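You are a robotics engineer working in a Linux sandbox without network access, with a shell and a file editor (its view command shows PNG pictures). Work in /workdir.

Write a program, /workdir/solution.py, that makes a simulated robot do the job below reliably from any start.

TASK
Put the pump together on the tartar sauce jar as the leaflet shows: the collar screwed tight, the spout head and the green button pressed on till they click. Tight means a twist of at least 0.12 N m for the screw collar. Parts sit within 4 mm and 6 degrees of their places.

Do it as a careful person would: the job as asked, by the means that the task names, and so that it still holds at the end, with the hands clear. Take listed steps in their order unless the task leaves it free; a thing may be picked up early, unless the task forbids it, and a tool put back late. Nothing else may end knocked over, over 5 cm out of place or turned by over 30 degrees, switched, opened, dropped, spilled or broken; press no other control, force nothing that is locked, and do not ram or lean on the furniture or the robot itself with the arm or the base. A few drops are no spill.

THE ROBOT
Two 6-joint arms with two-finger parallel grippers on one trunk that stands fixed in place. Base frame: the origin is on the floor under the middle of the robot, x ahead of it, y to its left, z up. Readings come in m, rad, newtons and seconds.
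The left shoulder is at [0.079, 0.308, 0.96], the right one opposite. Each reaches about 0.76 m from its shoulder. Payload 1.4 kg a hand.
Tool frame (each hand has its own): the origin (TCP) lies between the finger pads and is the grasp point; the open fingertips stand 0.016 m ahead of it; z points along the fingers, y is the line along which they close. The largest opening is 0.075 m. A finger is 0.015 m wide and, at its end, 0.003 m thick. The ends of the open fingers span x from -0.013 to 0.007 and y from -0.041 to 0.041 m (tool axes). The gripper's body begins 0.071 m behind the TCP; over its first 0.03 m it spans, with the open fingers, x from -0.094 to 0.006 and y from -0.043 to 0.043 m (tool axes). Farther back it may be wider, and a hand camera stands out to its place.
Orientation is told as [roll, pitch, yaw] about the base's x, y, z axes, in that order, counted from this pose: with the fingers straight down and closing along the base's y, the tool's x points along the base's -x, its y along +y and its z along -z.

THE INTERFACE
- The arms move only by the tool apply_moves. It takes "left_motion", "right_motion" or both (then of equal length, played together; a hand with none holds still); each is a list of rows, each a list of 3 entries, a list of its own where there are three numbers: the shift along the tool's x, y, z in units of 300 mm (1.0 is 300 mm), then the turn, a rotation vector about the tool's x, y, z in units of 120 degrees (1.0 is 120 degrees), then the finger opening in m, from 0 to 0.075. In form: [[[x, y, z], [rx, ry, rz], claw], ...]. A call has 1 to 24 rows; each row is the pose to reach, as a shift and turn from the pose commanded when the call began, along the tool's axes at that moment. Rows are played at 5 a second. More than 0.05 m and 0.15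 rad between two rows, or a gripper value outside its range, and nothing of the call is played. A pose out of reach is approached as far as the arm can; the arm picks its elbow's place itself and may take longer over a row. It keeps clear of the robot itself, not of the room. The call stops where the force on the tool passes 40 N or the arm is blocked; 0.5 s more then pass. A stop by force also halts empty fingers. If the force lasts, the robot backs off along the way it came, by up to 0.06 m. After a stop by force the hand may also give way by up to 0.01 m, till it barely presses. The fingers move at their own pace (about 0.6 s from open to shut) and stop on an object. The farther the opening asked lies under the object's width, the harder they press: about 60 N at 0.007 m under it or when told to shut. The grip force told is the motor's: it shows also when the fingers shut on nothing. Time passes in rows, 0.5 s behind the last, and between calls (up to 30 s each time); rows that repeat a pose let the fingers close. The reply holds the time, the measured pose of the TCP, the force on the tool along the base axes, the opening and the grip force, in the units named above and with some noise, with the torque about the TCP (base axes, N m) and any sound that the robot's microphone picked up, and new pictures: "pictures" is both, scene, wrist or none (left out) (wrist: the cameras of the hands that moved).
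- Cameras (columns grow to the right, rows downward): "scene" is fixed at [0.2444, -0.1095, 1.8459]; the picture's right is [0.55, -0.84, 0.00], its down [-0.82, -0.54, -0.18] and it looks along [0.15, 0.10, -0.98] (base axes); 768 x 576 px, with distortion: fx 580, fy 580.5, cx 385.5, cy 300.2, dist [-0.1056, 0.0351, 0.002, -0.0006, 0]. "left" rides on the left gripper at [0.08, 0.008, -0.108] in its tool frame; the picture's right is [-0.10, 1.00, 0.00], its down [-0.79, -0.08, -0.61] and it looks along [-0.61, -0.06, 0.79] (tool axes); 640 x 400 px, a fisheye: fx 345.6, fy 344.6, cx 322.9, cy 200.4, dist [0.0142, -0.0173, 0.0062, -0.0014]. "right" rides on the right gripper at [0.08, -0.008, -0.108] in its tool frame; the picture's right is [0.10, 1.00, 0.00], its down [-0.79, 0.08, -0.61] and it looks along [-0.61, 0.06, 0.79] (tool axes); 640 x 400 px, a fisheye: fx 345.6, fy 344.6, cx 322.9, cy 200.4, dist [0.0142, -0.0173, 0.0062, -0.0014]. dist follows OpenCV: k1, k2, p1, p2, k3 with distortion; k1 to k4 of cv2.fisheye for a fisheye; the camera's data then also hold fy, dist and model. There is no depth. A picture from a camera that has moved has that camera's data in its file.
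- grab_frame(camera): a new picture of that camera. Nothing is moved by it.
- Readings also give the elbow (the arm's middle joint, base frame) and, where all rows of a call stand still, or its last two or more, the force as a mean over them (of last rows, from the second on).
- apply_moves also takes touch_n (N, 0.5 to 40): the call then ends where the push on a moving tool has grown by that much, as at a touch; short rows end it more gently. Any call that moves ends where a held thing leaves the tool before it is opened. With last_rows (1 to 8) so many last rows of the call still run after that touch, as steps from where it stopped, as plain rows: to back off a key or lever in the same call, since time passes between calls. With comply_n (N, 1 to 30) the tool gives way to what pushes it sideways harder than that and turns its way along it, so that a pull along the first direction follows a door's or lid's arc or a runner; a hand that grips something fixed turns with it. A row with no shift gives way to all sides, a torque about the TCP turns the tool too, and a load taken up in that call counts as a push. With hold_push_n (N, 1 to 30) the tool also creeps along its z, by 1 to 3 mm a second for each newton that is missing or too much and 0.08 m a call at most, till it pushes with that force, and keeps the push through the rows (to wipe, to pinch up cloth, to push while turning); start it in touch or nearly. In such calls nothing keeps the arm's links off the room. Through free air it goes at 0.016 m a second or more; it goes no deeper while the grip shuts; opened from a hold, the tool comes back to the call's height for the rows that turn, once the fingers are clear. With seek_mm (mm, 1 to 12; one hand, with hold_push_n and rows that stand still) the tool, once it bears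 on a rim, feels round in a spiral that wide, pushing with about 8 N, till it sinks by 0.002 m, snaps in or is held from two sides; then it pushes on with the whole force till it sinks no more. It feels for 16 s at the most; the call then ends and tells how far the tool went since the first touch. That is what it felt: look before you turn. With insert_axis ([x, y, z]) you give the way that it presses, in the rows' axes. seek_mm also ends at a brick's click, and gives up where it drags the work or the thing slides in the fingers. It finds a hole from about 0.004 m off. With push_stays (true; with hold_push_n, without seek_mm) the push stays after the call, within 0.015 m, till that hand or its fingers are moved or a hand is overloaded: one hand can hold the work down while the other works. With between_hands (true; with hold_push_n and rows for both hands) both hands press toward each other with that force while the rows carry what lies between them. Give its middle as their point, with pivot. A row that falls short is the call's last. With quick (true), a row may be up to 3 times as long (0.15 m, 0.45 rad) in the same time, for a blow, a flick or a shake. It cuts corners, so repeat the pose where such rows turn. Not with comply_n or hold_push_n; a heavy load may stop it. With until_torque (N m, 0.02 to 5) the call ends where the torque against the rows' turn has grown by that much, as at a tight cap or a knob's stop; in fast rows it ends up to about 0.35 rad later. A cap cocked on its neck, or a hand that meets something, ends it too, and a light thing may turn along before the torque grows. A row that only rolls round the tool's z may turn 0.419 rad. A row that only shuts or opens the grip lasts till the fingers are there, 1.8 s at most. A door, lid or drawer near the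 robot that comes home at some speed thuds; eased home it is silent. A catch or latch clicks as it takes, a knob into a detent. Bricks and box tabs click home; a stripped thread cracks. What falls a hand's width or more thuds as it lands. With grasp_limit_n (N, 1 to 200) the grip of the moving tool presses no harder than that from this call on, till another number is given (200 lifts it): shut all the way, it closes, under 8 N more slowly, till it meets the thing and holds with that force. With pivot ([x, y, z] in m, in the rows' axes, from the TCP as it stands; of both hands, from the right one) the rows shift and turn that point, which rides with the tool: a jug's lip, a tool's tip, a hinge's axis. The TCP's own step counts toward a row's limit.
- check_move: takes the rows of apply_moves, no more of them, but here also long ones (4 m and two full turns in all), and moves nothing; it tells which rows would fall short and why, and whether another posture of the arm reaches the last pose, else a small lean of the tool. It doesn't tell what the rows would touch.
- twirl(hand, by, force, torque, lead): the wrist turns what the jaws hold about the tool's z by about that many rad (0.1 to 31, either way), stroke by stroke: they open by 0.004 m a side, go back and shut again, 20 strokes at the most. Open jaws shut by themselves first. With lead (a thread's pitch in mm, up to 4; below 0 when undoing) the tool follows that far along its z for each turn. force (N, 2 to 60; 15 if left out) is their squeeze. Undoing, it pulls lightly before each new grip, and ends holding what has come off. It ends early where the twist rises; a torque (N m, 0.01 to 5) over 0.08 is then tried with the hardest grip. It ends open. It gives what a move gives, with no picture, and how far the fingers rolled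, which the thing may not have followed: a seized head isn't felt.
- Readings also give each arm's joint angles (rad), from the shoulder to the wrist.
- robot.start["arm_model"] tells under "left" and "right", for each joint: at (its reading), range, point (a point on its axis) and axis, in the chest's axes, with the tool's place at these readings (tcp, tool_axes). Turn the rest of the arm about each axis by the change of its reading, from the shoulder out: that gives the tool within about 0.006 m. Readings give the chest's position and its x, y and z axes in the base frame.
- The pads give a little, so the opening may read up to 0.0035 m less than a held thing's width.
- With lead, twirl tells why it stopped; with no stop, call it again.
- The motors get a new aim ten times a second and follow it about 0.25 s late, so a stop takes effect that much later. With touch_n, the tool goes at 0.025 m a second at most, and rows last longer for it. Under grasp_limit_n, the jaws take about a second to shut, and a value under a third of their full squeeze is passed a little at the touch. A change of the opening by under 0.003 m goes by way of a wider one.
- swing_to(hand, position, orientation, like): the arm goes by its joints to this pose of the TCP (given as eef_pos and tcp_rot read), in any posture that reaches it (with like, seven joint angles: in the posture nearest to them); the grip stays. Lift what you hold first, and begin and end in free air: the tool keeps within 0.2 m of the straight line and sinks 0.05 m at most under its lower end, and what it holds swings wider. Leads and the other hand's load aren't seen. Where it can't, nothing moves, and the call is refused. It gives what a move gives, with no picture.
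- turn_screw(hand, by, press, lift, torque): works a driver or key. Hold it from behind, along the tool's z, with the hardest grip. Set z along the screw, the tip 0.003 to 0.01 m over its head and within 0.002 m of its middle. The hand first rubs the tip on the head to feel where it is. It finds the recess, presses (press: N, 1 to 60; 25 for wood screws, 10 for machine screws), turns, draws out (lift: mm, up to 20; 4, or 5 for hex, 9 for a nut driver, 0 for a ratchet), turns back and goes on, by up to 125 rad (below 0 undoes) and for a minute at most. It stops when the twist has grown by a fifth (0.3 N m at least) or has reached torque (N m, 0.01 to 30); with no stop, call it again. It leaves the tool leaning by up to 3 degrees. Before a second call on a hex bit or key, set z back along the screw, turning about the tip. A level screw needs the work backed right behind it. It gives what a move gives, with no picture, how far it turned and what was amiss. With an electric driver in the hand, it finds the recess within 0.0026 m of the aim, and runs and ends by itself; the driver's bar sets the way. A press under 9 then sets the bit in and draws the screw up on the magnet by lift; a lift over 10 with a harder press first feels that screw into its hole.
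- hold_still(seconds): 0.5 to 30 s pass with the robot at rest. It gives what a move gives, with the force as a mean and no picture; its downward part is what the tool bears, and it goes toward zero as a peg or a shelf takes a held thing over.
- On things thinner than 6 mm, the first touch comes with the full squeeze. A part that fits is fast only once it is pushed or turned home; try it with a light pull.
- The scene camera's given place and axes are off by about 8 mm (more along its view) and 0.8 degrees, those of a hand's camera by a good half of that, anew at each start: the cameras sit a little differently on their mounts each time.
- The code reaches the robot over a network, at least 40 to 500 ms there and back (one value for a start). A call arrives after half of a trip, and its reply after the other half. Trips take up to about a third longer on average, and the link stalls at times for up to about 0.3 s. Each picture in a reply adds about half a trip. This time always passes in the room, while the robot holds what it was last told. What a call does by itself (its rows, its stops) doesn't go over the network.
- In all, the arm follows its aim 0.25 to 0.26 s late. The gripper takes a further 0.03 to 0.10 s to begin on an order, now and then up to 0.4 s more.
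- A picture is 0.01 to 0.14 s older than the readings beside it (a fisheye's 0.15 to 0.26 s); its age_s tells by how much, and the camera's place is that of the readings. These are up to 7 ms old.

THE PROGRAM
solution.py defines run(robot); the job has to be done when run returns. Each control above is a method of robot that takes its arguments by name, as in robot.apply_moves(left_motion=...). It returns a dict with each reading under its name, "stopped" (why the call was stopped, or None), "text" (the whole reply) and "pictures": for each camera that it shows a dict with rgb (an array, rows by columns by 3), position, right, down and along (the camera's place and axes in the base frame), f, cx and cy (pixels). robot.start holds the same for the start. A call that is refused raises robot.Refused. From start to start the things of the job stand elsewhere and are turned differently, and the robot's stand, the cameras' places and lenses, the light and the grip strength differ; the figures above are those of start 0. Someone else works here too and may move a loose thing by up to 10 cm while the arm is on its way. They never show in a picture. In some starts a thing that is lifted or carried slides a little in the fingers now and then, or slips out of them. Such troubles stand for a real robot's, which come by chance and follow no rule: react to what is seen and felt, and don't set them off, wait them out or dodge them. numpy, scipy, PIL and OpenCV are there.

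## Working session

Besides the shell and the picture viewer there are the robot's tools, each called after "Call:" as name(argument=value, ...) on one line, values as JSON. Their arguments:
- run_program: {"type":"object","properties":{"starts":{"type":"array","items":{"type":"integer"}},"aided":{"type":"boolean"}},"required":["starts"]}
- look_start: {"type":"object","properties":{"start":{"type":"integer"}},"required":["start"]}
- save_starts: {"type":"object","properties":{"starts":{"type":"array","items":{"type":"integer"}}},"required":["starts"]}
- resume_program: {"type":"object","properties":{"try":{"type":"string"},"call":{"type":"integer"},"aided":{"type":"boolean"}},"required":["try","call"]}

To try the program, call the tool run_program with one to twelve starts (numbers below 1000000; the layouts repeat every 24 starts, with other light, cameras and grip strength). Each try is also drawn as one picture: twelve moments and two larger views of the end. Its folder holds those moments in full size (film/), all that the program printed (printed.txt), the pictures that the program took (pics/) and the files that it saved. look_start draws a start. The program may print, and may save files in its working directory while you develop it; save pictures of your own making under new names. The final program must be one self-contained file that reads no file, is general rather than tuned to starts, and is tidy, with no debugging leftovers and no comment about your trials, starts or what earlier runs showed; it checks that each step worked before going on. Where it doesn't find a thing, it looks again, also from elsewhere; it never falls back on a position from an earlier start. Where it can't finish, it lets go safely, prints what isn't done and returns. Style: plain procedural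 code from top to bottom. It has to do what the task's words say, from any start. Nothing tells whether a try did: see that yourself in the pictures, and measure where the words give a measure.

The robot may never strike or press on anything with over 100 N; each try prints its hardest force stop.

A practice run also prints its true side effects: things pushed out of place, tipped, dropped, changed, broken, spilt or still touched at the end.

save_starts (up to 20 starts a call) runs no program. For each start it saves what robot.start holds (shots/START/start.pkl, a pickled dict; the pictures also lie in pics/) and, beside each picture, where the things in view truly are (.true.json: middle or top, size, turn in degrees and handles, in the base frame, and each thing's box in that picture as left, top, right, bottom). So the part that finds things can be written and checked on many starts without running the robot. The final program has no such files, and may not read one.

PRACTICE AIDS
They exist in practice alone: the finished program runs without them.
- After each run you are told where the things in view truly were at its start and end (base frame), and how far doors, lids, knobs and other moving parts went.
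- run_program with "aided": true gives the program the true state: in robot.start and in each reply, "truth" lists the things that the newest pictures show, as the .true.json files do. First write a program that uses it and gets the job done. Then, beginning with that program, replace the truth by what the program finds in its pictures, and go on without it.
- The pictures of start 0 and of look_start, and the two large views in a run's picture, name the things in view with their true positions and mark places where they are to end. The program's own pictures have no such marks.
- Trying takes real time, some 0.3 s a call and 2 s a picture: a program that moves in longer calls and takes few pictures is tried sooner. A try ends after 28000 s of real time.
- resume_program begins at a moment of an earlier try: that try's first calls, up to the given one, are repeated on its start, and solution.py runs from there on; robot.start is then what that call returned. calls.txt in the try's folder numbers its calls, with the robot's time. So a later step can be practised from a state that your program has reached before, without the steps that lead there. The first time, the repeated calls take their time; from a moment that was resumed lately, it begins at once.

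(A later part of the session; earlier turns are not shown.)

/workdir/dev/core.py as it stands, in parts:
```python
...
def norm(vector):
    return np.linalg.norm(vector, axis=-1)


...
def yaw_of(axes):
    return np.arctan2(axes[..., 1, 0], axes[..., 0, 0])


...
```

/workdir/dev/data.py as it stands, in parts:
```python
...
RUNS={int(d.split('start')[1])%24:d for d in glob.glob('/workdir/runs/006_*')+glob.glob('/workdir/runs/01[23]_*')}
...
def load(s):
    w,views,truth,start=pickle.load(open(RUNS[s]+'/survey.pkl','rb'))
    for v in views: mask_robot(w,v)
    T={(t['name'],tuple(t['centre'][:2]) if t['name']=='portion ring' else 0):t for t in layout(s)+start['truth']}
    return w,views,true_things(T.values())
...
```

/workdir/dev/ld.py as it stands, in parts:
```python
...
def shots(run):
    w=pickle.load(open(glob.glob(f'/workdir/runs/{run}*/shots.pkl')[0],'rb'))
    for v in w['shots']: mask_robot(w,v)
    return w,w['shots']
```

```bash
cd /workdir; cat dev/dbg.py dev/data.py dev/ld.py dev/col.py dev/t_survey.py dev/t_m1.py dev/mkworld.py
```

```text
import time as _time, pickle as _pickle, os as _os
np.set_printoptions(suppress=True, precision=2, linewidth=200)
_LOG = None
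def note(*a):
    global _LOG
    if _os.environ.get("NOTE_STDOUT"):
        print(*[round(float(x), 4) if isinstance(x, (float, np.floating)) else x for x in a]); return
    if _LOG is None: _LOG = open("notes.txt", "a")
    print(*[round(float(x), 4) if isinstance(x, (float, np.floating)) else x for x in a], file=_LOG, flush=True)
def dump(name, thing):
    _pickle.dump(thing, open(name + ".pkl", "wb"))
def bare(world):
    return {k: v for k, v in world.items() if k not in ("robot", "reply")}
def resume(robot, path):
    got = _pickle.load(open("/workdir/runs/" + path + ".pkl", "rb"))
    world = got[0] if isinstance(got, tuple) else got
    world["robot"] = Counted(robot, world.get("n", 0))
    take_readings(world, robot.start)
    return world
def go(world, name, p, R, pictures=None, pace=1.0, opening=None):
    arm = world["arms"][name]
    if opening is not None: arm["opening"] = opening
    q, ok = solve(arm, (np.array(p, float), R))
    if not ok: note("NO IK", name, p)
    return follow(world, {name: joint_line(arm, arm["q"], q, pace) + [q] * 2}, **({"pictures": pictures} if pictures else {}))
def line(world, name, p, R=None, step=.012, opening=None, free=True, **o):
    arm = world["arms"][name]
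    if opening is not None: arm["opening"] = opening
    goal = np.array(p, float), tool_pose(arm)[1] if R is None else R
    rows = tool_line(arm, goal, step)
    r = follow(world, {name: rows + rows[-1:]}, free, **o)
    note("line", name, goal[0] * 1e3, "err", pose_error(goal, tool_pose(arm)) * 1e3, "F", arm["force"], "gap", arm["gap"])
    return r
def truth_of(r, name):
    return [t for t in r.get("truth", []) if name in t["name"]]
def min_tilt(arm, p, yaw, lift=.06):
    for tilt in np.arange(0, 1.2, .04):
        if all(solve(arm, (np.array(p) + [0, 0, dz], tool_axes(yaw, tilt)))[1] for dz in (0, lift)): return tilt + .03 * (tilt > 0)
def grip(world, name, opening, **o):
    arm = world["arms"][name]; arm["opening"] = opening
    r = command(world, {name: [arm["aim"]] * 6}, **o); note("grip", name, arm["gap"], r[name + "_gripper_force"], r["text"][-120:] if "click" in r["text"] else "")
    return r
def snap(world, name, tag=None):
    r = world["robot"].grab_frame(camera=name)
    v = new_view(world, name, r["pictures"][name]); v["pose"] = expected_pose(world, v); v["tag"] = tag; v["truth"] = r.get("truth")
    v["tools"] = {n: tool_pose(a) for n, a in world["arms"].items()}
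    world.setdefault("shots", []).append(v)
    return v
def cam_at(arm, eye, target):
    """tool pose with the camera at eye and target in the free part of the picture"""
    d = np.array(target) - eye
    R = tool_axes(np.arctan2(d[1], d[0]), np.arctan2(np.hypot(d[0], d[1]), -d[2]) - .42)
    return np.array(eye) - R @ arm["camera"][0], R
def dev_pick(world, name, p, width, yaw=None, limit=30):
    arm = world["arms"][name]; p = np.array(p, float)
    if yaw is None: yaw = np.arctan2(p[1] - .3 * arm["side"], p[0] - .06)
    tilt = min_tilt(arm, p, yaw); R = tool_axes(yaw, tilt); note("pick", p, yaw, tilt)
    hi = p - R[:, 2] * (.96 - p[2]) * .5 + UP * (.96 - p[2]) * .55
    for _ in range(12):
        if not solve(arm, (hi, R))[1]: hi = hi - heading(yaw) * .01
    go(world, name, hi, R, opening=min(WIDE, width + .022))
    line(world, name, p + [0, 0, .045], R); snap(world, name, "pre")
    line(world, name, p + [0, 0, .005], R, step=.008)
    settle(world, arm, (p, R), within=(.001, .0015, .03))
    grip(world, name, 0, grasp_limit_n=limit); snap(world, name, "grip")
    line(world, name, p + [0, 0, .05], R)
    go(world, name, hi, R)
    return p, R, hi, min(WIDE, width + .022)
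def dev_put(world, name, p, R, hi, opening):
    arm = world["arms"][name]
    go(world, name, hi, R); line(world, name, p + [0, 0, .045], R); line(world, name, p + [0, 0, .008], R, step=.008)
    settle(world, arm, (p + [0, 0, .005], R), within=(.001, .002, .03)); line(world, name, p - [0, 0, .001], R, step=.003, free=False)
    grip(world, name, opening); line(world, name, p + [0, 0, .05], R); go(world, name, hi, R)

import signal as _signal
def _late(*a): raise TimeoutError("watchdog")
def watchdog(real=1200, cpu=300):
    _signal.signal(_signal.SIGALRM, _late); _signal.alarm(real)
    _signal.signal(_signal.SIGPROF, _late); _signal.setitimer(_signal.ITIMER_PROF, cpu)
if "/runs/" in _os.getcwd(): watchdog()

class Counted:
    def __init__(s, robot, n=0): s._r, s.n, s.start, s.Refused = robot, n, robot.start, robot.Refused
    def __getattr__(s, k):
        f = getattr(s._r, k)
        def g(**a):
            s.n += 1
            return f(**a)
        return g
def checkpoint(world, tag):
    note("CHECKPOINT", tag, "call", world["robot"].n, "t", world["reply"]["t"], "cpu", _time.process_time())
    dump(tag, dict({k: v for k, v in bare(world).items() if k not in ("shots", "log", "views")}, n=world["robot"].n))
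def dump_shots(world):
    keep = ("rgb", "pose", "name", "f", "fy", "cx", "cy", "dist", "model", "arms", "q", "play", "gap", "truth", "fitted", "ties", "t", "given", "aim")
    dump("shots", dict(bare(world), views=None, shots=[{k: v[k] for k in keep if k in v} for v in world.get("shots", [])]))
KIND={'steel sauce jar':'jar','square jar lid':'lid','pump barrel':'barrel','valve ball':'ball','pump spring':'spring','pump plunger':'plunger','portion ring':'ring','screw collar':'collar','spout head':'spout','push button':'button','grey pump board':'pump board','grey spout board':'spout board'}
def tell(world, *kinds):
    r = world["reply"]
    note("   truth", [(KIND[t["name"]], t["centre"], t["foot_top_z"], t["tilt"], t["yaw"]) for t in r.get("truth", []) if t["name"] in KIND and (KIND[t["name"]] in kinds or not kinds and t["centre"][2] > .79)])
import glob,pickle,os
from core import *
from lay import layout
from sheet import sheet
KIND={'steel sauce jar':'jar','square jar lid':'lid','pump barrel':'barrel','valve ball':'ball','pump spring':'spring','pump plunger':'plunger','portion ring':'ring','screw collar':'collar','spout head':'spout','push button':'button','grey pump board':'pump board','grey spout board':'spout board'}
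RUNS={int(d.split('start')[1])%24:d for d in glob.glob('/workdir/runs/006_*')+glob.glob('/workdir/runs/01[23]_*')}
def true_things(T):
    out=[]
    for t in T:
        k=KIND.get(t['name'])
        if not k: continue
        R=turn([0,0,np.radians(t['yaw'])+(np.pi/2 if 'board' in k else 0)]);c=np.array(t['centre'],float);c[2]=t['foot_top_z'][0]
        if k=='spout': c=c+R@[.038,0,0]
        out.append(dict(kind=k,pose=(c,R),tilt=t['tilt'] if k!='ball' else 0,name=t['name'],centre=np.array(t['centre'])))
    return out
def load(s):
    w,views,truth,start=pickle.load(open(RUNS[s]+'/survey.pkl','rb'))
    for v in views: mask_robot(w,v)
    T={(t['name'],tuple(t['centre'][:2]) if t['name']=='portion ring' else 0):t for t in layout(s)+start['truth']}
    return w,views,true_things(T.values())
def overlay(v,things,centre,half,size=300,others=()):
    p=project(v,np.array(centre));k=size/(2*half)
    M=np.array([[-k,0,size/2+k*p[0]],[0,-k,size/2+k*p[1]]])
    im=cv2.warpAffine(v['rgb'][...,::-1].copy(),M,(size,size),flags=cv2.INTER_CUBIC)
    for t in things:
        P,_=edges(t,v['pose'][0]);px,ok=in_sight(v,P,placed(thing_solids(list(things)+list(others))+v['solids']))
        for q in px[ok]@M[:,:2].T+M[:,2]: cv2.circle(im,tuple(np.round(q*16).astype(int)),16,(0,0,255),-1,cv2.LINE_AA,4)
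    return im

def true_world(s):
    w,views,_=load(s);W=pickle.load(open(RUNS[s]+'/world.pkl','rb'));T=[]
    for t in W['things']:
        if not any(o['kind']==t['kind'] and norm(o['pose'][0]-t['pose'][0])<.01 for o in T): T.append(t)
    w['things']=[];return w,views,T
from data import *
def shots(run):
    w=pickle.load(open(glob.glob(f'/workdir/runs/{run}*/shots.pkl')[0],'rb'))
    for v in w['shots']: mask_robot(w,v)
    return w,w['shots']
from data import *
from collections import defaultdict
rng=np.random.default_rng(0);C=defaultdict(list)
GRID=np.stack(np.meshgrid(np.arange(.27,.72,.02),np.arange(-.55,.55,.02),TABLE),-1).reshape(-1,3)
def feats(v):
    L=np.log(cv2.GaussianBlur(v['rgb'].astype(np.float32),(0,0),.8)+8)
    px=project(v,GRID);c=sample(L,px);ok=(sample(v['free'],px)>0)&(c[:,0]-c[:,2]>.2)&((GRID-v['pose'][0])@v['pose'][1][:,2]>0)
    L=L-np.median(c[ok],0);g=L.mean(-1)
    busy=np.log(cv2.GaussianBlur(np.abs(g-cv2.medianBlur(g,5)),(0,0),1.5)+.004)
    return np.dstack([g,L[...,2]-L[...,0],L[...,1]-(L[...,0]+L[...,2])/2,busy])
for s in range(0,24):
    w,views,T=true_world(s)
    for v in views[:16]:
        F=feats(v);G=GRID[rng.choice(len(GRID),150)];G=G[distance(T,G)>.004]
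        px,ok=in_sight(v,G,placed(thing_solids(T)+v['solids']));C['wood'].append(sample(F,px[ok]))
        for t in T:
            k=t['kind'];part=SHAPES[k][{'plunger':1}.get(k,0)];O=[o for o in T if o is not t];n=12
            if k=='jar': loc=np.c_[rng.uniform(-.04,.04,(n,2)),np.full(n,.12)]
            elif 'board' in k: loc=np.c_[rng.uniform(-.09,.09,(n,2)),np.full(n,.009)]
            elif k=='lid': loc=np.c_[rng.choice([-.04,.04],n),rng.uniform(-.04,.04,n),np.full(n,.011)]
            else: loc=np.c_[np.zeros((n,2)),np.linspace(.3,.7,n)*(part['high']-part['low'])+part['low']]+heading(rng.uniform(0,7,n))*(.009 if k=='ring' else part['radius']*.4)+UP*.002*(k=='ball')
            px,ok=in_sight(v,t['pose'][0]+loc@t['pose'][1].T,placed(thing_solids(O)+v['solids']))
            C[k].append(sample(F,px[ok]))
for k,c in C.items():
    f=np.vstack(c)
    print(k.ljust(11),*[np.percentile(f[:,j],[3,16,50,84,97]) for j in range(4)])
pickle.dump({k:np.vstack(c) for k,c in C.items()},open('/tmp/cols.pkl','wb'))
def run(robot):
    world = new_world(robot)
    for arm in world["arms"].values():
        p, R = arm["tool"]
        swing(world, arm, solve(arm, (np.array([.3, .42 * arm["side"], 1.0]), tool_axes(0., .1)))[0])
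    t = _time.process_time()
    views = look_round(world)
    note("cpu", _time.process_time() - t, [v["ties"] for v in views], len(world["marks"]))
    for v in views: note(v["name"], pose_error(expected_pose(world, v), v["pose"]) * 1e3)
    for a in world["arms"].values(): note(a["errors"] * 1e3, a["lag"] * 1e3)
    paths = {n: joint_line(a, a["q"], solve(a, (np.array([.2, .5 * a["side"], 1.0]), tool_axes(0.3 * a["side"], .1)))[0]) for n, a in world["arms"].items()}
    r = follow(world, paths, pictures="scene")
    v = new_view(world, "scene", r["pictures"]["scene"]); register(world, [v], .01); note("scene", v["ties"], pose_error(v["given"], v["pose"]) * 1e3)
    dump("survey", (bare(world), views + [v], r.get("truth"), {k: x for k, x in robot.start.items() if k != "pictures"}))
def do(world, kind, k=0):
    thing = [t for t in world["things"] if t["kind"] == kind][k]; depth = MOUNTS[kind][3]
    cost, arm, grip_ = plan_grip(world, thing, raised(mouth_pose(world, kind), -depth), depth + .03)
    note("PLAN", kind, cost, arm and arm["name"], world.get("dbg"))
    take(world, arm, thing, grip_); checkpoint(world, kind + str(k) + "_taken")
    mouth = line_up(world, arm); checkpoint(world, kind + str(k) + "_lined")
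    return thing, arm, mouth
def sink(world, arm, mouth, depths, pics=False):
    for d in depths:
        r = go_straight(world, arm, hold_pose(arm, raised(mouth, -d)), .004, free=False, **({"pictures": "wrist"} if pics else {}))
        note(" sink", d, pose_error(arm["held"]["pose"], mouth) * 1e3, "F", arm["force"], r["text"][r["text"].find("sound"):][:80] if "sound" in r["text"] else "")
        if pics: tell(world)
def run(robot):
    watchdog(2400, 600)
    world = resume(robot, "013_start22/world")
    try:
        for kind, ds in (("lid", (.003, .008, .014)), ("barrel", (.006, .03, .07, .11, .125)), ("ball", (-.001,)), ("spring", (.004, .02, .046)), ("plunger", (.004, .02, .04, .05))):
            thing, arm, mouth = do(world, kind)
            sink(world, arm, mouth, ds)
            if kind in ("ball", "spring"): world["things"] = [t for t in world["things"] if t is not thing]
            let_go(world, arm, .05)
            views = look(world, arm, other_arm(world, arm)); tell(world)
            if kind not in ("ball", "spring"):
                b = thing["pose"]; fit([thing], [freedom(.002, .002, .003, .02, .02, .02)], views, lying(world, thing), .004)
                note("SEATED", kind, thing["score"], thing["pose"][0] * 1e3, turn_vector(thing["pose"][1]), pose_error(thing["pose"], b) * 1e3)
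            checkpoint(world, kind + "_done")
    finally:
        dump_shots(world)
# a calibrated world with things placed from the truth and refined in the survey's views
from data import *
import sys
for s in map(int,sys.argv[1:]):
  w,views,T=load(s);V=views[:16]
  A=[];B=[]
  for t in T:
    if t['kind'] in('jar','pump board','spout board','lid') and t['tilt']<1:
        u=dict(t);fit([u],[freedom(.006,.006,.0003,.001,.001,.02)],V,[o for o in T if o is not t],.014);A.append(t['pose'][0]);B.append(u['pose'][0])
  A=np.array(A);B=np.array(B);c=A.mean(0);a=np.cross(A-c,B-B.mean(0))[:,2].sum()/((A-c)[:,:2]**2).sum();d=(B.mean(0)-c)*[1,1,0]
  G=(c+d-turn(a*UP)@c,turn(a*UP));out=[]
  for t in T: t['pose']=compose(G,t['pose']);t['centre']=compose(G,(t['centre'],np.eye(3)))[0]
  for t in T:
    k=t['kind'];tl=np.radians(t['tilt']);b=t['pose'];best=None
    mid={'spout':np.array([-.038,0,.0193]),'lid':UP*.0175,'barrel':UP*.067,'spring':UP*.035,'collar':UP*.0155,'ring':UP*.0055,'button':UP*.008}.get(k)
    for az in (np.arange(12)*np.pi/6 if tl>.03 else [0]):
        u=dict(t)
        if tl>.03 or k=='spout': R=turn(heading(np.array(az))*tl)@b[1];u['pose']=(t['centre']-R@mid,R)
        fit([u],[freedom(.001,.001,.0005+.001*(tl>.03),.002+.2*tl,.002+.2*tl,.02,about=np.zeros(3) if mid is None else u['pose'][1]@mid)],V,[o for o in T if o is not t],0)
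        if best is None or u['score']>best['score']: best=u
    t['pose']=best['pose'];out.append('%s %.2f'%(k[:6],best['score'])+(' t%d/%d'%(t['tilt'],np.degrees(lean_of(t['pose'][1]))) if tl>.03 else '')+(' %s'%np.round((t['pose'][0]-b[0])*1e3,1) if k=='ball' else ''))
  print(s,np.round(d[:2]*1e3,1),round(a*1e3),*out,flush=True)
  w['things']=[dict(kind=t['kind'],pose=t['pose']) for t in T];w['n']=11;w['gauge']=G
  pickle.dump(w,open(RUNS[s]+'/world.pkl','wb'))
```

View /workdir/start0/pics/000_scene.png

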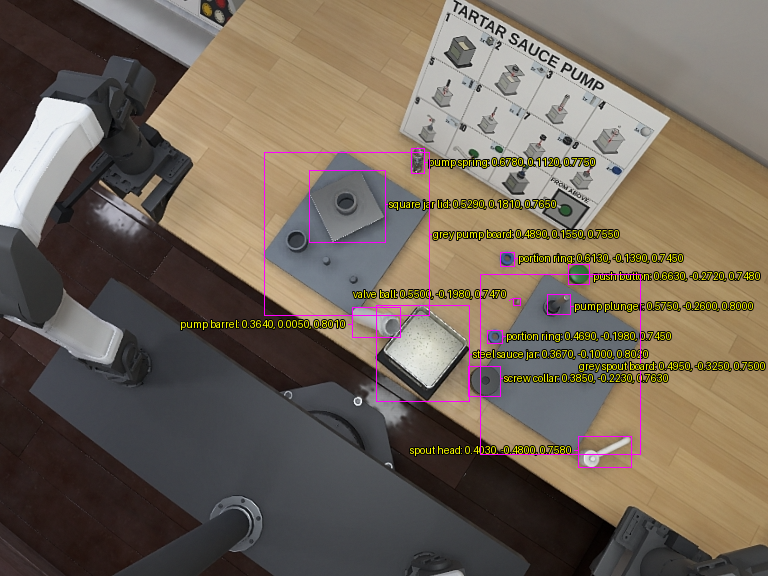

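```bash
cd /workdir; cat dev/sheet.py dev/lay.py | head -60; ls runs/014_start22 runs/013_start22; cat runs/014_start22/notes.txt | cut -c1-260 | head -120
```

```text
import sys,cv2,numpy as np,os
def sheet(files,out,cols=2,scale=1,flip=False):
    ims=[]
    for f in files:
        im=cv2.imread(f) if isinstance(f,str) else f
        if flip: im=im[::-1,::-1].copy()
        if scale!=1: im=cv2.resize(im,None,fx=scale,fy=scale,interpolation=cv2.INTER_AREA if scale<1 else cv2.INTER_CUBIC)
        if isinstance(f,str): cv2.putText(im,os.path.basename(f)[:-4],(4,14),0,.45,(0,255,255),1)
        ims.append(im)
    H=max(i.shape[0] for i in ims);W=max(i.shape[1] for i in ims)
    rows=(len(ims)+cols-1)//cols;S=np.zeros((H*rows,W*cols,3),np.uint8)
    for k,im in enumerate(ims): S[k//cols*H:k//cols*H+im.shape[0],k%cols*W:k%cols*W+im.shape[1]]=im
    cv2.imwrite(out,S)
if __name__=='__main__':
    sheet(sys.argv[4:],'/workdir/pics/s.png',int(sys.argv[1]),float(sys.argv[2]),int(sys.argv[3]))
import json,glob,numpy as np
def layout(s):
    out={}
    for k in (s,s+24):
        for f in sorted(glob.glob(f'/workdir/shots/{k}/pics/000_*.true.json')):
            T=json.load(open(f)); T=T if isinstance(T,list) else T.get('things',T)
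            for t in T:
                out.setdefault((t['name'],tuple(np.round(t['centre'],2)) if 'ring' in t['name'].split() else 0),t)
    return list(out.values())
short={'steel sauce jar':'J','square jar lid':'L','pump barrel':'B','valve ball':'o','pump spring':'S','pump plunger':'P','portion ring':'r','screw collar':'C','spout head':'H','push button':'G','grey pump board':'pb','grey spout board':'sb'}
if __name__=='__main__':
    import cv2
    from sheet import sheet
    ims=[]
    for s in range(24):
        im=np.full((210,400,3),235,np.uint8)
        px=lambda p:(int(200-p[1]*360),int(210-(p[0]-.2)*360))
        for side in (-1,1):
            for r in (.45,.6): cv2.circle(im,px((.06,.3*side)),int(r*360),(200,200,200),1)
        for t in sorted(layout(s),key=lambda t:-t['size'][0]):
            n=short.get(t['name'])
            if not n: continue
            a=np.radians(t['yaw']);R=np.array([[np.cos(a),-np.sin(a)],[np.sin(a),np.cos(a)]])
            col={'pb':(170,170,170),'sb':(170,170,170),'J':(0,0,0),'L':(110,110,110),'r':(255,60,0),'G':(0,150,0),'o':(0,0,255)}.get(n,(120,0,120))
            if n in('pb','sb','J','L','H'):
                P=np.array([px(t['centre'][:2]+R@(np.array(c)*t['size'][:2]/2)) for c in((-1,-1),(1,-1),(1,1),(-1,1))]);cv2.polylines(im,[P],True,col,1)
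                if n=='J': cv2.line(im,px(t['centre']),px(t['centre'][:2]+R@[-.09,0]),col,1)
            else: cv2.circle(im,px(t['centre']),max(2,int(t['size'][0]*180)),col,1)
            if n not in('pb','sb','J'): cv2.putText(im,n+(str(t['tilt']) if t['tilt']>4 else ''),(px(t['centre'])[0]+5,px(t['centre'])[1]),0,.38,col,1)
        cv2.putText(im,str(s),(3,14),0,.5,(0,0,200),1);cv2.rectangle(im,(0,0),(399,209),(0,0,0))
        ims.append(im)
    sheet(ims,'/workdir/pics/s.png',4)
runs/013_start22:
calls.txt
film
film.png
notes.txt
pics
printed.txt
solution.py
survey.pkl
world.pkl

runs/014_start22:
barrel0_lined.pkl
barrel0_taken.pkl
barrel_done.pkl
calls.txt
film
film.png
lid0_lined.pkl
lid0_taken.pkl
lid_done.pkl
notes.txt
pics
printed.txt
shots.pkl
solution.py
PLAN lid 1.0489 left [330.  23.]
travel left 0 spare 0.01 ends [35. 35.] rows 17
  look left 0 ties 42 [ 0.07 -0.01  0.12 -0.39 -0.63  0.45]
take lid left score 0.4935 122 moved [ 0.29 -0.18 -0.2  -0.62  0.08 -1.29]
  settled 2 [-0.13 -0.48 -0.63 -2.12 -1.35  3.18]
gripped lid 0.0426 27.9 [-1.94 -1.66 -0.84  1.22  6.06  0.1 ]
CHECKPOINT lid0_taken call 19 t 68.2 cpu 3.6567
travel left 5 spare 0.002 ends [35.   24.96] rows 17
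watch right 0.8 0.2 0.28 2.4298
travel right 0 spare 0.01 ends [35. 35.] rows 16
  look left 1 ties 20 [ 0.02 -0.12 -0.69  2.77  0.11 -1.55]
  look right 2 ties 0 [-0.  0.  0.  0.  0.  0.]
measure [('lid', np.float64(0.49), 269), ('jar', np.float64(0.52), 160)] [-1.77 -0.59 -0.64  3.38  0.36  3.23] [ 0.15  0.33 -0.08  1.07 -0.55 -1.28] [-0.53 -0.6   0.19  0.93  2.03 -4.03] [ 1.64 -0.01  2.99 -8.15 -1.11  1.04]
   truth [('uce jar', [0.474, -0.019, 0.802], 0, -90.0), ('jar lid', [0.465, -0.02, 0.898], 2, 0.0), (' barrel', [0.584, 0.059, 0.807], 0, 174.0), ('plunger', [0.525, -0.21, 0.801], 0, -90.0), ('leaflet', [0.793, -0.043, 0.873], 0, -86.0)]
line up lid 0 [  7.89   0.04 -12.2  -21.3  -25.03   4.47]
  settled 7 [ 0.32  0.25  0.73 -0.84 -2.49  4.17]
  look left 3 ties 13 [ 0.01  0.11  0.07  1.45 -0.67 -0.57]
  look right 4 ties 0 [-0.  0.  0.  0. -0. -0.]
measure [('lid', np.float64(0.43), 269), ('jar', np.float64(0.49), 143)] [  0.56   0.59  -0.72  -0.09 -10.3   -0.22] [-0.18 -0.1   0.04  0.68  0.61  5.36] [-0.4  -0.71 -1.58  6.84 -1.03 -4.88] [ 0.94  0.5   1.42 -8.32 -5.59 -0.35]
   truth [('uce jar', [0.474, -0.019, 0.802], 0, -90.0), ('jar lid', [0.474, -0.019, 0.885], 1, 0.0), (' barrel', [0.584, 0.059, 0.807], 0, 174.0), ('plunger', [0.525, -0.21, 0.801], 0, -90.0), ('leaflet', [0.793, -0.043, 0.873], 0, -86.0)]
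line up lid 1 [-0.28 -0.67  1.35 -1.2   7.83 10.11]
  unsettled [0.65 0.02 1.72 2.66 3.08 2.93]
  look left 5 ties 13 [-0.15  0.11  0.2  -0.08 -0.45  1.09]
  look right 6 ties 0 [ 0. -0. -0. -0. -0.  0.]
measure [('lid', np.float64(0.46), 270), ('jar', np.float64(0.5), 132)] [ 0.71  0.42  0.44 -1.3  -0.89  7.57] [-0.31 -0.01 -0.07  0.8  -0.55 -1.26] [ 0.27 -0.47 -1.    7.77  0.23 -2.98] [ 1.24 -0.62  2.49 -9.43 -2.82  0.29]
   truth [('uce jar', [0.474, -0.019, 0.802], 0, -90.0), ('jar lid', [0.473, -0.019, 0.885], 0, 1.0), (' barrel', [0.584, 0.059, 0.807], 0, 174.0), ('plunger', [0.525, -0.21, 0.801], 0, -90.0), ('leaflet', [0.793, -0.043, 0.873], 0, -86.0)]
line up lid 2 [-0.01 -0.15  0.92  5.27  6.01 -6.11]
CHECKPOINT lid0_lined call 46 t 106.9 cpu 9.3055
 sink 0.003 [ 0.47  1.2  -6.33  4.52  3.6   5.53] F [-1.7  1.6 -1.1] 
 sink 0.008 [ 1.65  0.31 -6.41 -2.97 -4.29  4.9 ] F [ 5.  -3.9  1.5] 
 sink 0.014 [ 1.64  0.64 -7.26 -5.22 -5.47  4.79] F [ 0.  -0.5  6.3] 
  look left 7 ties 25 [ 0.06  0.48 -0.11  2.61 -0.24  1.65]
  look right 8 ties 0 [ 0. -0. -0.  0.  0. -0.]
   truth [('jar', [0.474, -0.019, 0.802], [0.74, 0.865], 0, -90.0), ('lid', [0.474, -0.019, 0.875], [0.858, 0.893], 0, 0.0), ('barrel', [0.584, 0.059, 0.807], [0.74, 0.874], 0, 174.0), ('plunger', [0.525, -0.21, 0.801], [0.748, 0.853], 0, -90.0)]
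SEATED lid 0.3223 [473.76 -22.37 856.98] [-0.   -0.01  0.  ] [ 1.   -0.18 -0.18  3.6  -1.01 -0.91]
CHECKPOINT lid_done call 52 t 116.2 cpu 10.7664
PLAN barrel 0.6957 left [165.  42.]
travel right 0 spare 0.01 ends [35. 35.] rows 16
travel left 0 spare 0.0024 ends [35. 35.] rows 5
  look left 9 ties 20 [ 0.09 -0.02  0.28  1.16 -1.9  -1.41]
take barrel left score 0.3351 88 moved [-0.57  0.21 -0.05  0.29  0.01 -0.  ]
  settled 3 [-1.24  0.37  0.29 -1.21 -1.6   2.62]
gripped barrel 0.0297 28.2 [-0.11  1.06  1.19 -2.44 -4.34  2.88]
CHECKPOINT barrel0_taken call 62 t 138.4 cpu 14.3526
travel left 81 spare 0.0049 ends [35.  29.9] rows 13
watch right 0.8 0.2 0.28 2.4431
travel right 0 spare 0.01 ends [35. 35.] rows 16
  look left 10 ties 20 [ 0.01 -0.04  0.11 -1.47  0.06  0.17]
  look right 11 ties 0 [ 0. -0. -0. -0. -0.  0.]
measure [('barrel', np.float64(0.36), 186), ('lid', np.float64(0.43), 136), ('jar', np.float64(0.43), 18)] [-0.12  0.25 -0.43 -1.3  -7.48 -0.21] [-0.19  0.8  -0.03  2.31  2.9   3.72] [-1.01  0.73  0.79  2.45  4.41  0.08] [ -1.07   0.06   0.14 -12.98 -15.78   0
   truth [('uce jar', [0.474, -0.019, 0.802], 0, -90.0), ('jar lid', [0.474, -0.019, 0.875], 0, 0.0), (' barrel', [0.473, -0.023, 0.98], 1, 165.0), ('plunger', [0.525, -0.21, 0.801], 0, -90.0), ('leaflet', [0.793, -0.043, 0.873], 0, -86.0)]
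line up barrel 0 [  2.48   2.32 -16.62  -1.59   3.53   4.52]
  settled 6 [-0.03 -0.38 -0.6  -5.19  0.15  3.39]
  look left 12 ties 28 [ 0.11 -0.19  0.01  0.59  0.11  0.01]
  look right 13 ties 0 [-0.  0.  0.  0.  0.  0.]
measure [('barrel', np.float64(0.33), 191), ('lid', np.float64(0.39), 137), ('jar', np.float64(0.47), 22)] [ 0.88  0.45 -0.28  6.05 -2.48 -0.17] [0.03 0.   0.05 1.59 2.32 0.71] [-0.14  0.34 -0.06  0.62  0.36  0.31] [ -0.81  -0.16   0.04 -10.04 -14.96  -0.25]
   truth [('uce jar', [0.474, -0.019, 0.802], 0, -90.0), ('jar lid', [0.474, -0.019, 0.875], 0, 0.0), (' barrel', [0.476, -0.02, 0.963], 1, 165.0), ('plunger', [0.525, -0.21, 0.801], 0, -90.0), ('leaflet', [0.793, -0.043, 0.873], 0, -86.0)]
line up barrel 1 [ -0.72  -0.55  -0.19 -11.64   2.35   3.48]
  settled 1 [-0.03  0.16 -0.06 -7.8  -2.75  7.94]
  look left 14 ties 26 [ 0.01 -0.46 -0.05  0.43 -0.89 -2.47]
  look right 15 ties 0 [-0.  0.  0.  0. -0. -0.]
measure [('barrel', np.float64(0.33), 190), ('lid', np.float64(0.39), 136), ('jar', np.float64(0.5), 27)] [-0.31 -0.64 -0.06 -0.   -0.13 -0.11] [0.14 0.17 0.06 1.73 2.17 3.38] [-0.11  0.14 -0.23  0.36  0.47  0.06] [ -0.64   0.35   0.28  -8.84 -13.48  -1.56]
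   truth [('uce jar', [0.474, -0.019, 0.802], 0, -90.0), ('jar lid', [0.474, -0.019, 0.875], 0, 0.0), (' barrel', [0.475, -0.022, 0.963], 1, 164.0), ('plunger', [0.525, -0.21, 0.801], 0, -90.0), ('leaflet', [0.793, -0.043, 0.873], 0, -86.0)]
line up barrel 2 [ 0.61  1.24  0.15 -8.   -2.32  8.31]
  unsettled [ 0.54 -0.58  0.73 -7.02 -6.28  2.26]
  look left 16 ties 22 [ 0.05 -0.23  0.09  0.63 -0.61 -0.77]
  look right 17 ties 0 [-0.  0.  0.  0. -0. -0.]
measure [('barrel', np.float64(0.32), 189), ('lid', np.float64(0.4), 138), ('jar', np.float64(0.5), 27)] [ 0.13  0.38 -0.52  0.48  0.02 -0.2 ] [-0.27 -0.1  -0.04  1.17  1.58  0.79] [-0.38 -0.01 -0.03  5.    3.2   0.42] [ -0.48   0.6    0.21  -8.05 -12.85  -1. 
   truth [('uce jar', [0.474, -0.019, 0.802], 0, -90.0), ('jar lid', [0.474, -0.019, 0.875], 0, 0.0), (' barrel', [0.475, -0.019, 0.963], 1, 165.0), ('plunger', [0.525, -0.21, 0.801], 0, -90.0), ('leaflet', [0.793, -0.043, 0.873], 0, -86.0)]
line up barrel 3 [ 0.33 -0.76  1.22 -7.62 -6.35  2.9 ]
  settled 12 [-0.33  0.06  0.95 -3.58 -4.71  2.53]
  look left 18 ties 27 [ 0.11 -0.26 -0.19  2.95 -0.01  0.34]
  look right 19 ties 0 [-0.  0.  0.  0.  0.  0.]
measure [('barrel', np.float64(0.33), 191), ('lid', np.float64(0.39), 138), ('jar', np.float64(0.49), 26)] [ 0.24  0.61  0.03  2.59 -0.31 -0.32] [ 0.14 -0.39  0.08  0.87  1.55 -2.1 ] [-0.14  0.24 -0.18  0.72  0.55  0.22] [ -0.33  -0.07   0.2   -6.55 -12.23  -0
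   truth [('uce jar', [0.474, -0.019, 0.802], 0, -90.0), ('jar lid', [0.474, -0.019, 0.875], 0, 0.0), (' barrel', [0.476, -0.02, 0.962], 1, 165.0), ('plunger', [0.525, -0.21, 0.801], 0, -90.0), ('leaflet', [0.793, -0.043, 0.873], 0, -86.0)]
line up barrel 4 [-0.26 -0.82  1.19 -7.06 -4.72  2.5 ]
  settled 2 [-0.06 -0.4   0.98 -8.27 -2.6   4.49]
  look left 20 ties 25 [-0.02 -0.18 -0.11  1.1  -0.37 -0.74]
  look right 21 ties 0 [ 0. -0.  0.  0.  0.  0.]
measure [('barrel', np.float64(0.31), 190), ('lid', np.float64(0.39), 138), ('jar', np.float64(0.5), 29)] [-0.46 -0.21 -0.57 -0.61  2.5  -0.19] [-0.01  0.05 -0.02  0.84  1.12  1.68] [-0.23  0.1  -0.18  4.6   4.16  0.43] [ -0.32   0.57   0.33  -6.9  -11.67  -1.
   truth [('uce jar', [0.474, -0.019, 0.802], 0, -90.0), ('jar lid', [0.474, -0.019, 0.875], 0, 0.0), (' barrel', [0.475, -0.02, 0.963], 1, 165.0), ('plunger', [0.525, -0.21, 0.801], 0, -90.0), ('leaflet', [0.793, -0.043, 0.873], 0, -86.0)]
CHECKPOINT barrel0_lined call 106 t 201.2 cpu 27.8406
 sink 0.006 [-1.78  1.86 -6.22  8.71  7.61 -6.08] F [ 4.9 -3.2  2.2] 
 sink 0.03 [ -1.36   0.48 -26.53   2.94   0.89  -5.75] F [ 3.4 -3.2  2.4] 
 sink 0.07 [ -2.34   1.72 -73.77   8.53   9.77  -3.23] F [-0.2 -0.9  1.1] 
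 sink 0.11 [  -2.31    0.82 -110.89    6.86    7.14   -3.84] F [-0.1  0.1  1.8] 
 sink 0.125 [  -0.22   -1.08 -118.64    2.16   -0.56   -1.98] F [-1.5  0.9  7.5] 
  look left 22 ties 13 [-0.03 -0.01 -0.01 -0.58 -0.   -0.33]
  look right 23 ties 0 [-0.  0.  0.  0. -0. -0.]
   truth [('jar', [0.474, -0.019, 0.802], [0.74, 0.865], 0, -90.0), ('lid', [0.475, -0.02, 0.875], [0.858, 0.893], 0, 0.0), ('barrel', [0.476, -0.02, 0.842], [0.775, 0.909], 0, 165.0), ('plunger', [0.525, -0.21, 0.801], [0.748, 0.853], 0, -90.0)]
SEATED barrel 0.2435 [473.78 -23.43 771.97] [-0.01  0.    2.87] [ 0.25 -0.25 -0.78 -5.14 -5.59  0.08]
CHECKPOINT barrel_done call 114 t 219.5 cpu 29.3773
PLAN ball 0.9253 right [225.  30.]
travel left 0 spare 0.01 ends [35. 35.] rows 25
travel right 0 spare 0.0092 ends [35. 35.] rows 15
  look right 24 ties 0 [0. 0. 0. 0. 0. 0.]
take ball right score 0.1602 20 moved [ 1.58  0.76  0.05 -0.01  0.02  0.  ]
  unsettled [  2.13   0.61  -3.22   6.35 -20.47  -2.87]
STOPPED stopped in row 1 (right hand): the force on the tool passed its limit at 40 N (the readings are from after the stop); the commanded pose is now the measured one
gripped ball 0.0102 0.1 [ -4.21 -13.52  -6.54 -48.89   3.79   0.72]
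```

```bash
cd /workdir; cat dev/t_j.py; cut -c1-220 runs/015_start1/notes.txt | head -60; cat runs/015_start1/printed.txt | head -20 | cut -c1-200
```

```text
def run(robot):
    world = new_world(robot); A = world["arms"]; rec = []
    for arm in A.values():
        swing(world, arm, solve(arm, (np.array([.3, .42 * arm["side"], 1.0]), tool_axes(0., .1)))[0])
    P = {n: solve(a, (np.array([.5, .2 * a["side"], 1.0]), tool_axes(-.3 * a["side"], .4)))[0] for n, a in A.items()}
    follow(world, {n: joint_line(a, a["q"], P[n]) + [P[n]] for n, a in A.items()})
    def step(tag, aims, rows=1):
        r = command(world, {n: [aims[n]] * rows for n in A})
        for n, a in A.items(): rec.append((tag, n, r["t"], a["aim"].copy(), a["q"].copy(), np.array(r[n + "_joint angles"])[JOINTS], np.array(r[n + "_eef_pos"]), np.array(r[n + "_tcp_rot"]), np.array(r[n + "_force"])))
    for _ in range(3): step("still", {n: a["aim"] for n, a in A.items()})
    for _ in range(3): step("centre", {n: a["q"] if _ == 0 else a["aim"] for n, a in A.items()})
    for j, s in ((3, .003), (4, .003), (1, .005)):
        for way, count in ((1, 9), (-1, 14)):
            for _ in range(count): step(j, {n: a["aim"] + np.eye(6)[j] * s * way for n, a in A.items()})
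        step(j, {n: a["aim"] + np.eye(6)[j] * s * 4 for n, a in A.items()})
    dump("rec", (rec, A))cut: runs/015_start1/notes.txt: No such file or directory
```

```bash
cd /workdir/dev; cat > /tmp/a.py <<'E'
import sys; sys.path.insert(0,'/workdir/dev')
from data import *
for s in range(24):
    W=pickle.load(open(RUNS[s]+'/world.pkl','rb'));j=[t for t in W['things'] if t['kind']=='jar'][0]['pose']
    print(s,j[0][:2],round(np.degrees(yaw_of(j[1]))),[round(norm(j[0][:2]-[.06,.3*k]),2) for k in (1,-1)], ' '.join('%s(%.2f,%.2f)'%(t['kind'][:3],*t['pose'][0][:2]) for t in W['things'] if t['kind'] not in('jar','pump board','spout board')))
a=W['arms']['left'];print(a['points'],a['axes'],a['tool'],a['range'])
E
timeout 100 python3 /tmp/a.py
```

```text
0 [ 0.36 -0.09] -95 [np.float64(0.5), np.float64(0.37)] lid(0.52,0.19) bar(0.35,0.05) bal(0.55,-0.19) spr(0.67,0.13) plu(0.58,-0.25) rin(0.47,-0.19) rin(0.61,-0.13) col(0.38,-0.22) spo(0.37,-0.45) but(0.66,-0.26)
1 [ 0.62 -0.03] 178 [np.float64(0.65), np.float64(0.62)] lid(0.55,0.26) bar(0.34,0.11) bal(0.31,-0.20) spr(0.35,-0.12) plu(0.57,-0.21) rin(0.33,-0.01) rin(0.33,-0.26) col(0.43,-0.33) spo(0.47,-0.44) but(0.51,-0.14)
2 [0.53 0.04] 99 [np.float64(0.54), np.float64(0.58)] lid(0.56,0.26) bar(0.48,0.48) bal(0.56,0.14) spr(0.31,0.27) plu(0.52,-0.10) rin(0.42,-0.33) rin(0.32,-0.11) col(0.44,-0.12) spo(0.32,-0.02) but(0.28,-0.25)
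3 [0.62 0.04] 84 [np.float64(0.61), np.float64(0.66)] lid(0.64,0.20) bar(0.42,0.38) bal(0.42,0.24) spr(0.55,0.33) plu(0.61,-0.12) rin(0.40,0.11) rin(0.70,-0.16) col(0.57,-0.31) spo(0.53,-0.24) but(0.42,0.03)
4 [0.42 0.13] 20 [np.float64(0.4), np.float64(0.56)] lid(0.61,0.35) bar(0.47,0.37) bal(0.34,0.32) spr(0.49,0.44) plu(0.57,-0.05) rin(0.55,-0.16) rin(0.47,-0.19) col(0.59,-0.23) spo(0.33,-0.12) but(0.47,-0.04)
5 [0.44 0.07] -81 [np.float64(0.45), np.float64(0.53)] lid(0.58,0.30) bar(0.36,0.40) bal(0.53,0.42) spr(0.62,0.11) plu(0.57,-0.08) rin(0.63,-0.04) rin(0.34,0.04) col(0.64,-0.11) spo(0.48,-0.19) but(0.43,-0.25)
6 [ 0.62 -0.09] 154 [np.float64(0.68), np.float64(0.59)] lid(0.50,0.24) bar(0.41,-0.04) bal(0.60,0.06) spr(0.39,0.06) plu(0.58,-0.27) rin(0.48,-0.45) rin(0.44,-0.11) col(0.37,-0.40) spo(0.49,-0.39) but(0.37,-0.14)
7 [0.61 0.1 ] 83 [np.float64(0.59), np.float64(0.68)] lid(0.53,0.42) bar(0.33,0.18) bal(0.43,0.21) spr(0.30,0.03) plu(0.54,-0.05) rin(0.46,-0.22) rin(0.29,-0.01) col(0.54,-0.21) spo(0.44,0.03) but(0.37,-0.16)
8 [ 0.61 -0.01] -136 [np.float64(0.63), np.float64(0.62)] lid(0.39,0.01) bar(0.37,0.32) bal(0.43,0.19) spr(0.42,-0.11) plu(0.58,-0.19) rin(0.47,-0.19) rin(0.66,-0.32) col(0.65,-0.19) spo(0.54,-0.41) but(0.37,-0.37)
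9 [0.7  0.03] 11 [np.float64(0.69), np.float64(0.72)] lid(0.64,0.28) bar(0.49,0.41) bal(0.40,0.13) spr(0.43,0.23) plu(0.63,-0.15) rin(0.43,0.07) rin(0.37,-0.21) col(0.43,-0.03) spo(0.60,-0.36) but(0.56,-0.12)
10 [0.44 0.1 ] -83 [np.float64(0.43), np.float64(0.55)] lid(0.60,0.22) bar(0.31,0.47) bal(0.33,0.10) spr(0.37,-0.01) plu(0.52,-0.10) rin(0.27,0.07) rin(0.29,-0.02) col(0.41,-0.30) spo(0.29,-0.21) but(0.45,-0.02)
11 [0.57 0.06] 128 [np.float64(0.57), np.float64(0.63)] lid(0.51,0.34) bar(0.33,0.07) bal(0.39,0.02) spr(0.40,0.38) plu(0.58,-0.11) rin(0.33,-0.11) rin(0.61,-0.22) col(0.61,-0.29) spo(0.47,-0.33) but(0.44,-0.11) rin(0.33,-0.11) rin(0.61,-0.22)
12 [0.55 0.05] 45 [np.float64(0.55), np.float64(0.6)] lid(0.50,0.25) bar(0.42,0.38) bal(0.36,0.05) spr(0.34,0.42) plu(0.51,-0.11) rin(0.43,0.14) rin(0.26,0.06) col(0.58,-0.28) spo(0.43,-0.23) but(0.36,-0.02)
13 [0.57 0.  ] 33 [np.float64(0.59), np.float64(0.59)] lid(0.56,0.22) bar(0.37,0.07) bal(0.44,-0.03) spr(0.43,0.23) plu(0.57,-0.16) rin(0.54,-0.38) rin(0.68,-0.19) col(0.35,-0.10) spo(0.42,-0.37) but(0.34,-0.00)
14 [ 0.46 -0.11] 33 [np.float64(0.57), np.float64(0.44)] lid(0.49,0.14) bar(0.30,0.15) bal(0.61,-0.12) spr(0.31,0.08) plu(0.52,-0.27) rin(0.48,-0.44) rin(0.47,-0.37) col(0.37,-0.39) spo(0.33,-0.51) but(0.45,-0.24)
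15 [0.5  0.03] -162 [np.float64(0.52), np.float64(0.55)] lid(0.61,0.27) bar(0.37,0.36) bal(0.37,0.05) spr(0.53,0.15) plu(0.58,-0.16) rin(0.55,-0.08) rin(0.33,-0.34) col(0.49,-0.34) spo(0.34,-0.14) but(0.68,-0.29)
16 [ 0.47 -0.07] -89 [np.float64(0.56), np.float64(0.47)] lid(0.53,0.23) bar(0.51,0.35) bal(0.38,0.09) spr(0.33,-0.03) plu(0.52,-0.21) rin(0.56,0.04) rin(0.56,-0.34) col(0.30,-0.11) spo(0.46,-0.45) but(0.45,-0.20)
17 [0.57 0.02] -60 [np.float64(0.59), np.float64(0.6)] lid(0.50,0.37) bar(0.65,0.20) bal(0.44,0.08) spr(0.42,0.01) plu(0.56,-0.15) rin(0.41,-0.37) rin(0.43,-0.11) col(0.49,-0.39) spo(0.48,-0.26) but(0.34,0.04)
18 [0.46 0.01] 110 [np.float64(0.5), np.float64(0.5)] lid(0.53,0.20) bar(0.28,0.20) bal(0.42,0.34) spr(0.31,0.12) plu(0.53,-0.15) rin(0.65,-0.12) rin(0.32,0.07) col(0.35,-0.14) spo(0.36,-0.39) but(0.30,-0.05)
19 [0.65 0.08] 166 [np.float64(0.63), np.float64(0.7)] lid(0.53,0.32) bar(0.40,0.36) bal(0.40,0.02) spr(0.34,0.07) plu(0.59,-0.10) rin(0.34,-0.10) rin(0.38,-0.06) col(0.48,-0.17) spo(0.68,-0.23) but(0.64,-0.12)
20 [0.46 0.04] -82 [np.float64(0.48), np.float64(0.52)] lid(0.49,0.21) bar(0.35,0.16) bal(0.28,-0.12) spr(0.35,-0.02) plu(0.52,-0.12) rin(0.59,0.04) rin(0.57,-0.03) col(0.37,-0.18) spo(0.33,0.07) but(0.53,-0.18)
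21 [ 0.59 -0.02] -76 [np.float64(0.62), np.float64(0.6)] lid(0.42,0.09) bar(0.41,0.31) bal(0.42,-0.12) spr(0.52,0.21) plu(0.52,-0.16) rin(0.29,0.04) rin(0.28,-0.31) col(0.59,-0.33) spo(0.36,-0.39) but(0.56,-0.24)
22 [ 0.47 -0.02] -90 [np.float64(0.52), np.float64(0.5)] lid(0.56,0.28) bar(0.58,0.06) bal(0.29,0.23) spr(0.30,0.06) plu(0.52,-0.21) rin(0.60,-0.01) rin(0.30,-0.07) col(0.35,-0.09) spo(0.46,-0.44) but(0.54,-0.39)
23 [ 0.58 -0.03] -91 [np.float64(0.61), np.float64(0.58)] lid(0.47,0.16) bar(0.42,-0.00) bal(0.51,0.27) spr(0.51,0.39) plu(0.57,-0.23) rin(0.63,-0.36) rin(0.55,-0.29) col(0.39,-0.38) spo(0.47,-0.43) but(0.39,-0.45)
[[0.06 0.3  0.92]
 [0.08 0.31 0.96]
 [0.1  0.32 1.22]
 [0.34 0.41 1.21]
 [0.37 0.43 1.14]
 [0.34 0.41 1.11]] [[ 0.    0.   -1.  ]
 [-0.38  0.93  0.  ]
 [-0.38  0.93  0.  ]
 [-0.38  0.93  0.  ]
 [ 0.93  0.38 -0.01]
 [ 0.02 -0.    1.  ]] (array([0.29, 0.41, 0.98]), array([[-1.  , -0.01, -0.02],
       [-0.01,  1.  ,  0.  ],
       [ 0.02,  0.  , -1.  ]])) [[-2.58  3.02]
 [-1.54  2.06]
 [ 0.03  3.05]
 [-1.54  1.54]
 [ 0.03  3.11]
 [-2.06  2.06]]
```

```bash
cd /workdir/dev; cat > /tmp/a.py <<'E'
import sys; sys.path.insert(0,'/workdir/dev')
from ld import *
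w=pickle.load(open('/workdir/runs/014_start22/shots.pkl','rb'))
L=[l for l in w['log'] if l[0]=='left']
# small moves: per joint, commanded aim change, lead before, move, lead after
for j in range(6):
    rows=[]
    for a,b in zip(L,L[1:]):
        if np.abs(b[3]-a[3]).max()<.08 and abs(b[3][j]-a[3][j])>1e-4:
            rows.append(((b[3][j]-a[2][j])*1e3,(b[2][j]-a[2][j])*1e3))
    rows=np.array(sorted(rows));print(j,' '.join('%.0f:%.1f'%tuple(r) for r in rows if abs(r[0])>5))
print([a['lag']*1e3 for a in w['arms'].values()])
E
timeout 100 python3 /tmp/a.py
```

```text
0 -34:-28.2 -11:-5.1 -10:-5.9 -9:-4.4 -8:-0.4 -8:-4.3 -8:0.0 -7:-0.3 -7:-0.1 -7:-0.2 -6:-4.3 -6:-0.7 -6:-2.1 -6:-3.8 -6:-1.2 -6:-0.4 -5:-1.5 5:0.2 5:4.4 5:4.5 5:0.2 6:0.5 6:1.8 6:3.4 6:0.1 6:0.8 7:0.7 7:0.0 7:0.9 7:1.1 8:1.9 9:0.5 9:1.8
1 -51:-5.6 -50:-3.3 -50:-3.9 -50:-2.3 -48:-18.1 -47:-0.2 -45:-1.1 -41:0.2 -40:-9.2 -36:-1.7 -36:1.2 -32:-2.9 -31:-0.8 -29:-1.9 -28:1.2 -28:-0.2 -28:2.9 -27:-9.8 -26:0.5 -25:-1.3 -25:-1.7 -24:1.6 -23:-1.0 -23:0.3 -22:0.4 -22:1.4 -22:-3.1 -22:0.8 -19:-0.4 -18:-0.1 -18:-2.3 -18:-1.3 -15:1.5 -15:0.7 -14:2.2 -13:0.1 -13:-0.5 -13:-2.4 -12:0.3 -11:0.2 -10:-0.8 -9:-0.7 -7:-0.2 -7:0.8 -6:1.1 -6:1.6 -6:0.7 5:2.0 7:0.0 8:-0.2 11:0.8 13:-0.7 17:-0.9 18:0.6 19:-3.1 19:2.1 21:4.5 29:20.7 31:7.5 34:10.8 34:13.8 37:9.8
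2 -71:-39.7 -44:-18.6 6:1.8 7:1.9 8:1.4 15:7.8 22:10.9 34:16.8 39:11.8 51:24.7
3 -80:-41.1 -49:-9.7 -47:-19.8 -40:-8.4 -39:-8.3 -38:-4.5 -36:-11.1 -33:-5.5 -31:-4.6 -31:-11.7 -28:-8.7 -27:-11.8 -27:-1.5 -27:-5.8 -26:0.8 -25:-0.3 -25:-1.5 -25:-3.0 -24:-1.0 -23:6.8 -23:-1.4 -22:-9.6 -21:-0.3 -21:-3.7 -19:-4.2 -19:-0.4 -19:-3.1 -18:-11.0 -18:-2.8 -18:-7.2 -17:-1.8 -17:2.1 -17:-4.3 -16:-0.5 -16:2.4 -16:0.8 -15:-7.1 -15:0.2 -13:0.4 -12:-0.1 -12:2.9 -11:0.3 -9:0.0 -7:-0.5 -7:3.1 7:3.1 7:3.3 7:11.4 8:-0.5 9:-0.8 11:-0.2 12:0.4 12:-0.5 13:2.5 13:0.9 14:5.1 14:-0.5 14:4.2 14:0.5 14:0.1 16:7.3 17:12.6 18:1.5 27:17.1 67:62.4 81:59.8
4 -16:-5.5 -15:-1.5 -15:-9.0 -15:0.2 -13:0.7 -12:-3.1 -12:-1.8 -11:-7.1 -11:0.0 -11:0.0 -10:-0.7 -10:-3.9 -10:-4.7 -10:-0.2 -10:-1.3 -9:-0.0 -8:-0.1 -8:-2.5 -8:0.5 -7:-1.5 -7:0.2 -6:1.3 -6:-2.0 6:0.4 6:1.7 6:0.4 7:2.1 7:-1.1 7:-0.1 7:-0.4 8:-0.8 8:0.9 8:0.3 8:1.5 8:0.9 8:-1.0 9:3.1 9:-1.8 9:-0.0 9:0.5 10:5.0 10:1.4 11:0.7 11:0.8 11:0.5 11:2.4 12:2.8 12:2.6
5 -25:-12.2 -16:-5.0 -11:-2.3 -8:-3.6 -7:-0.7 -6:0.3 -5:-0.1 -5:1.2 -5:-1.3 5:0.3 5:0.7 6:-0.8 6:-0.7 7:-0.8 8:0.7 11:1.3 12:2.6 13:2.3 13:5.2 14:6.3
[array([[ -4.91, -21.79, -15.11, -14.27,  -7.53, -11.02],
       [  4.95,  20.79,   9.1 ,  12.57,   7.02,   8.91]]), array([[ -3.57, -14.68, -21.94, -16.68, -11.12,  -9.06],
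       [  4.39,  26.88,  13.26,  17.62,   9.5 ,   9.7 ]])]
```

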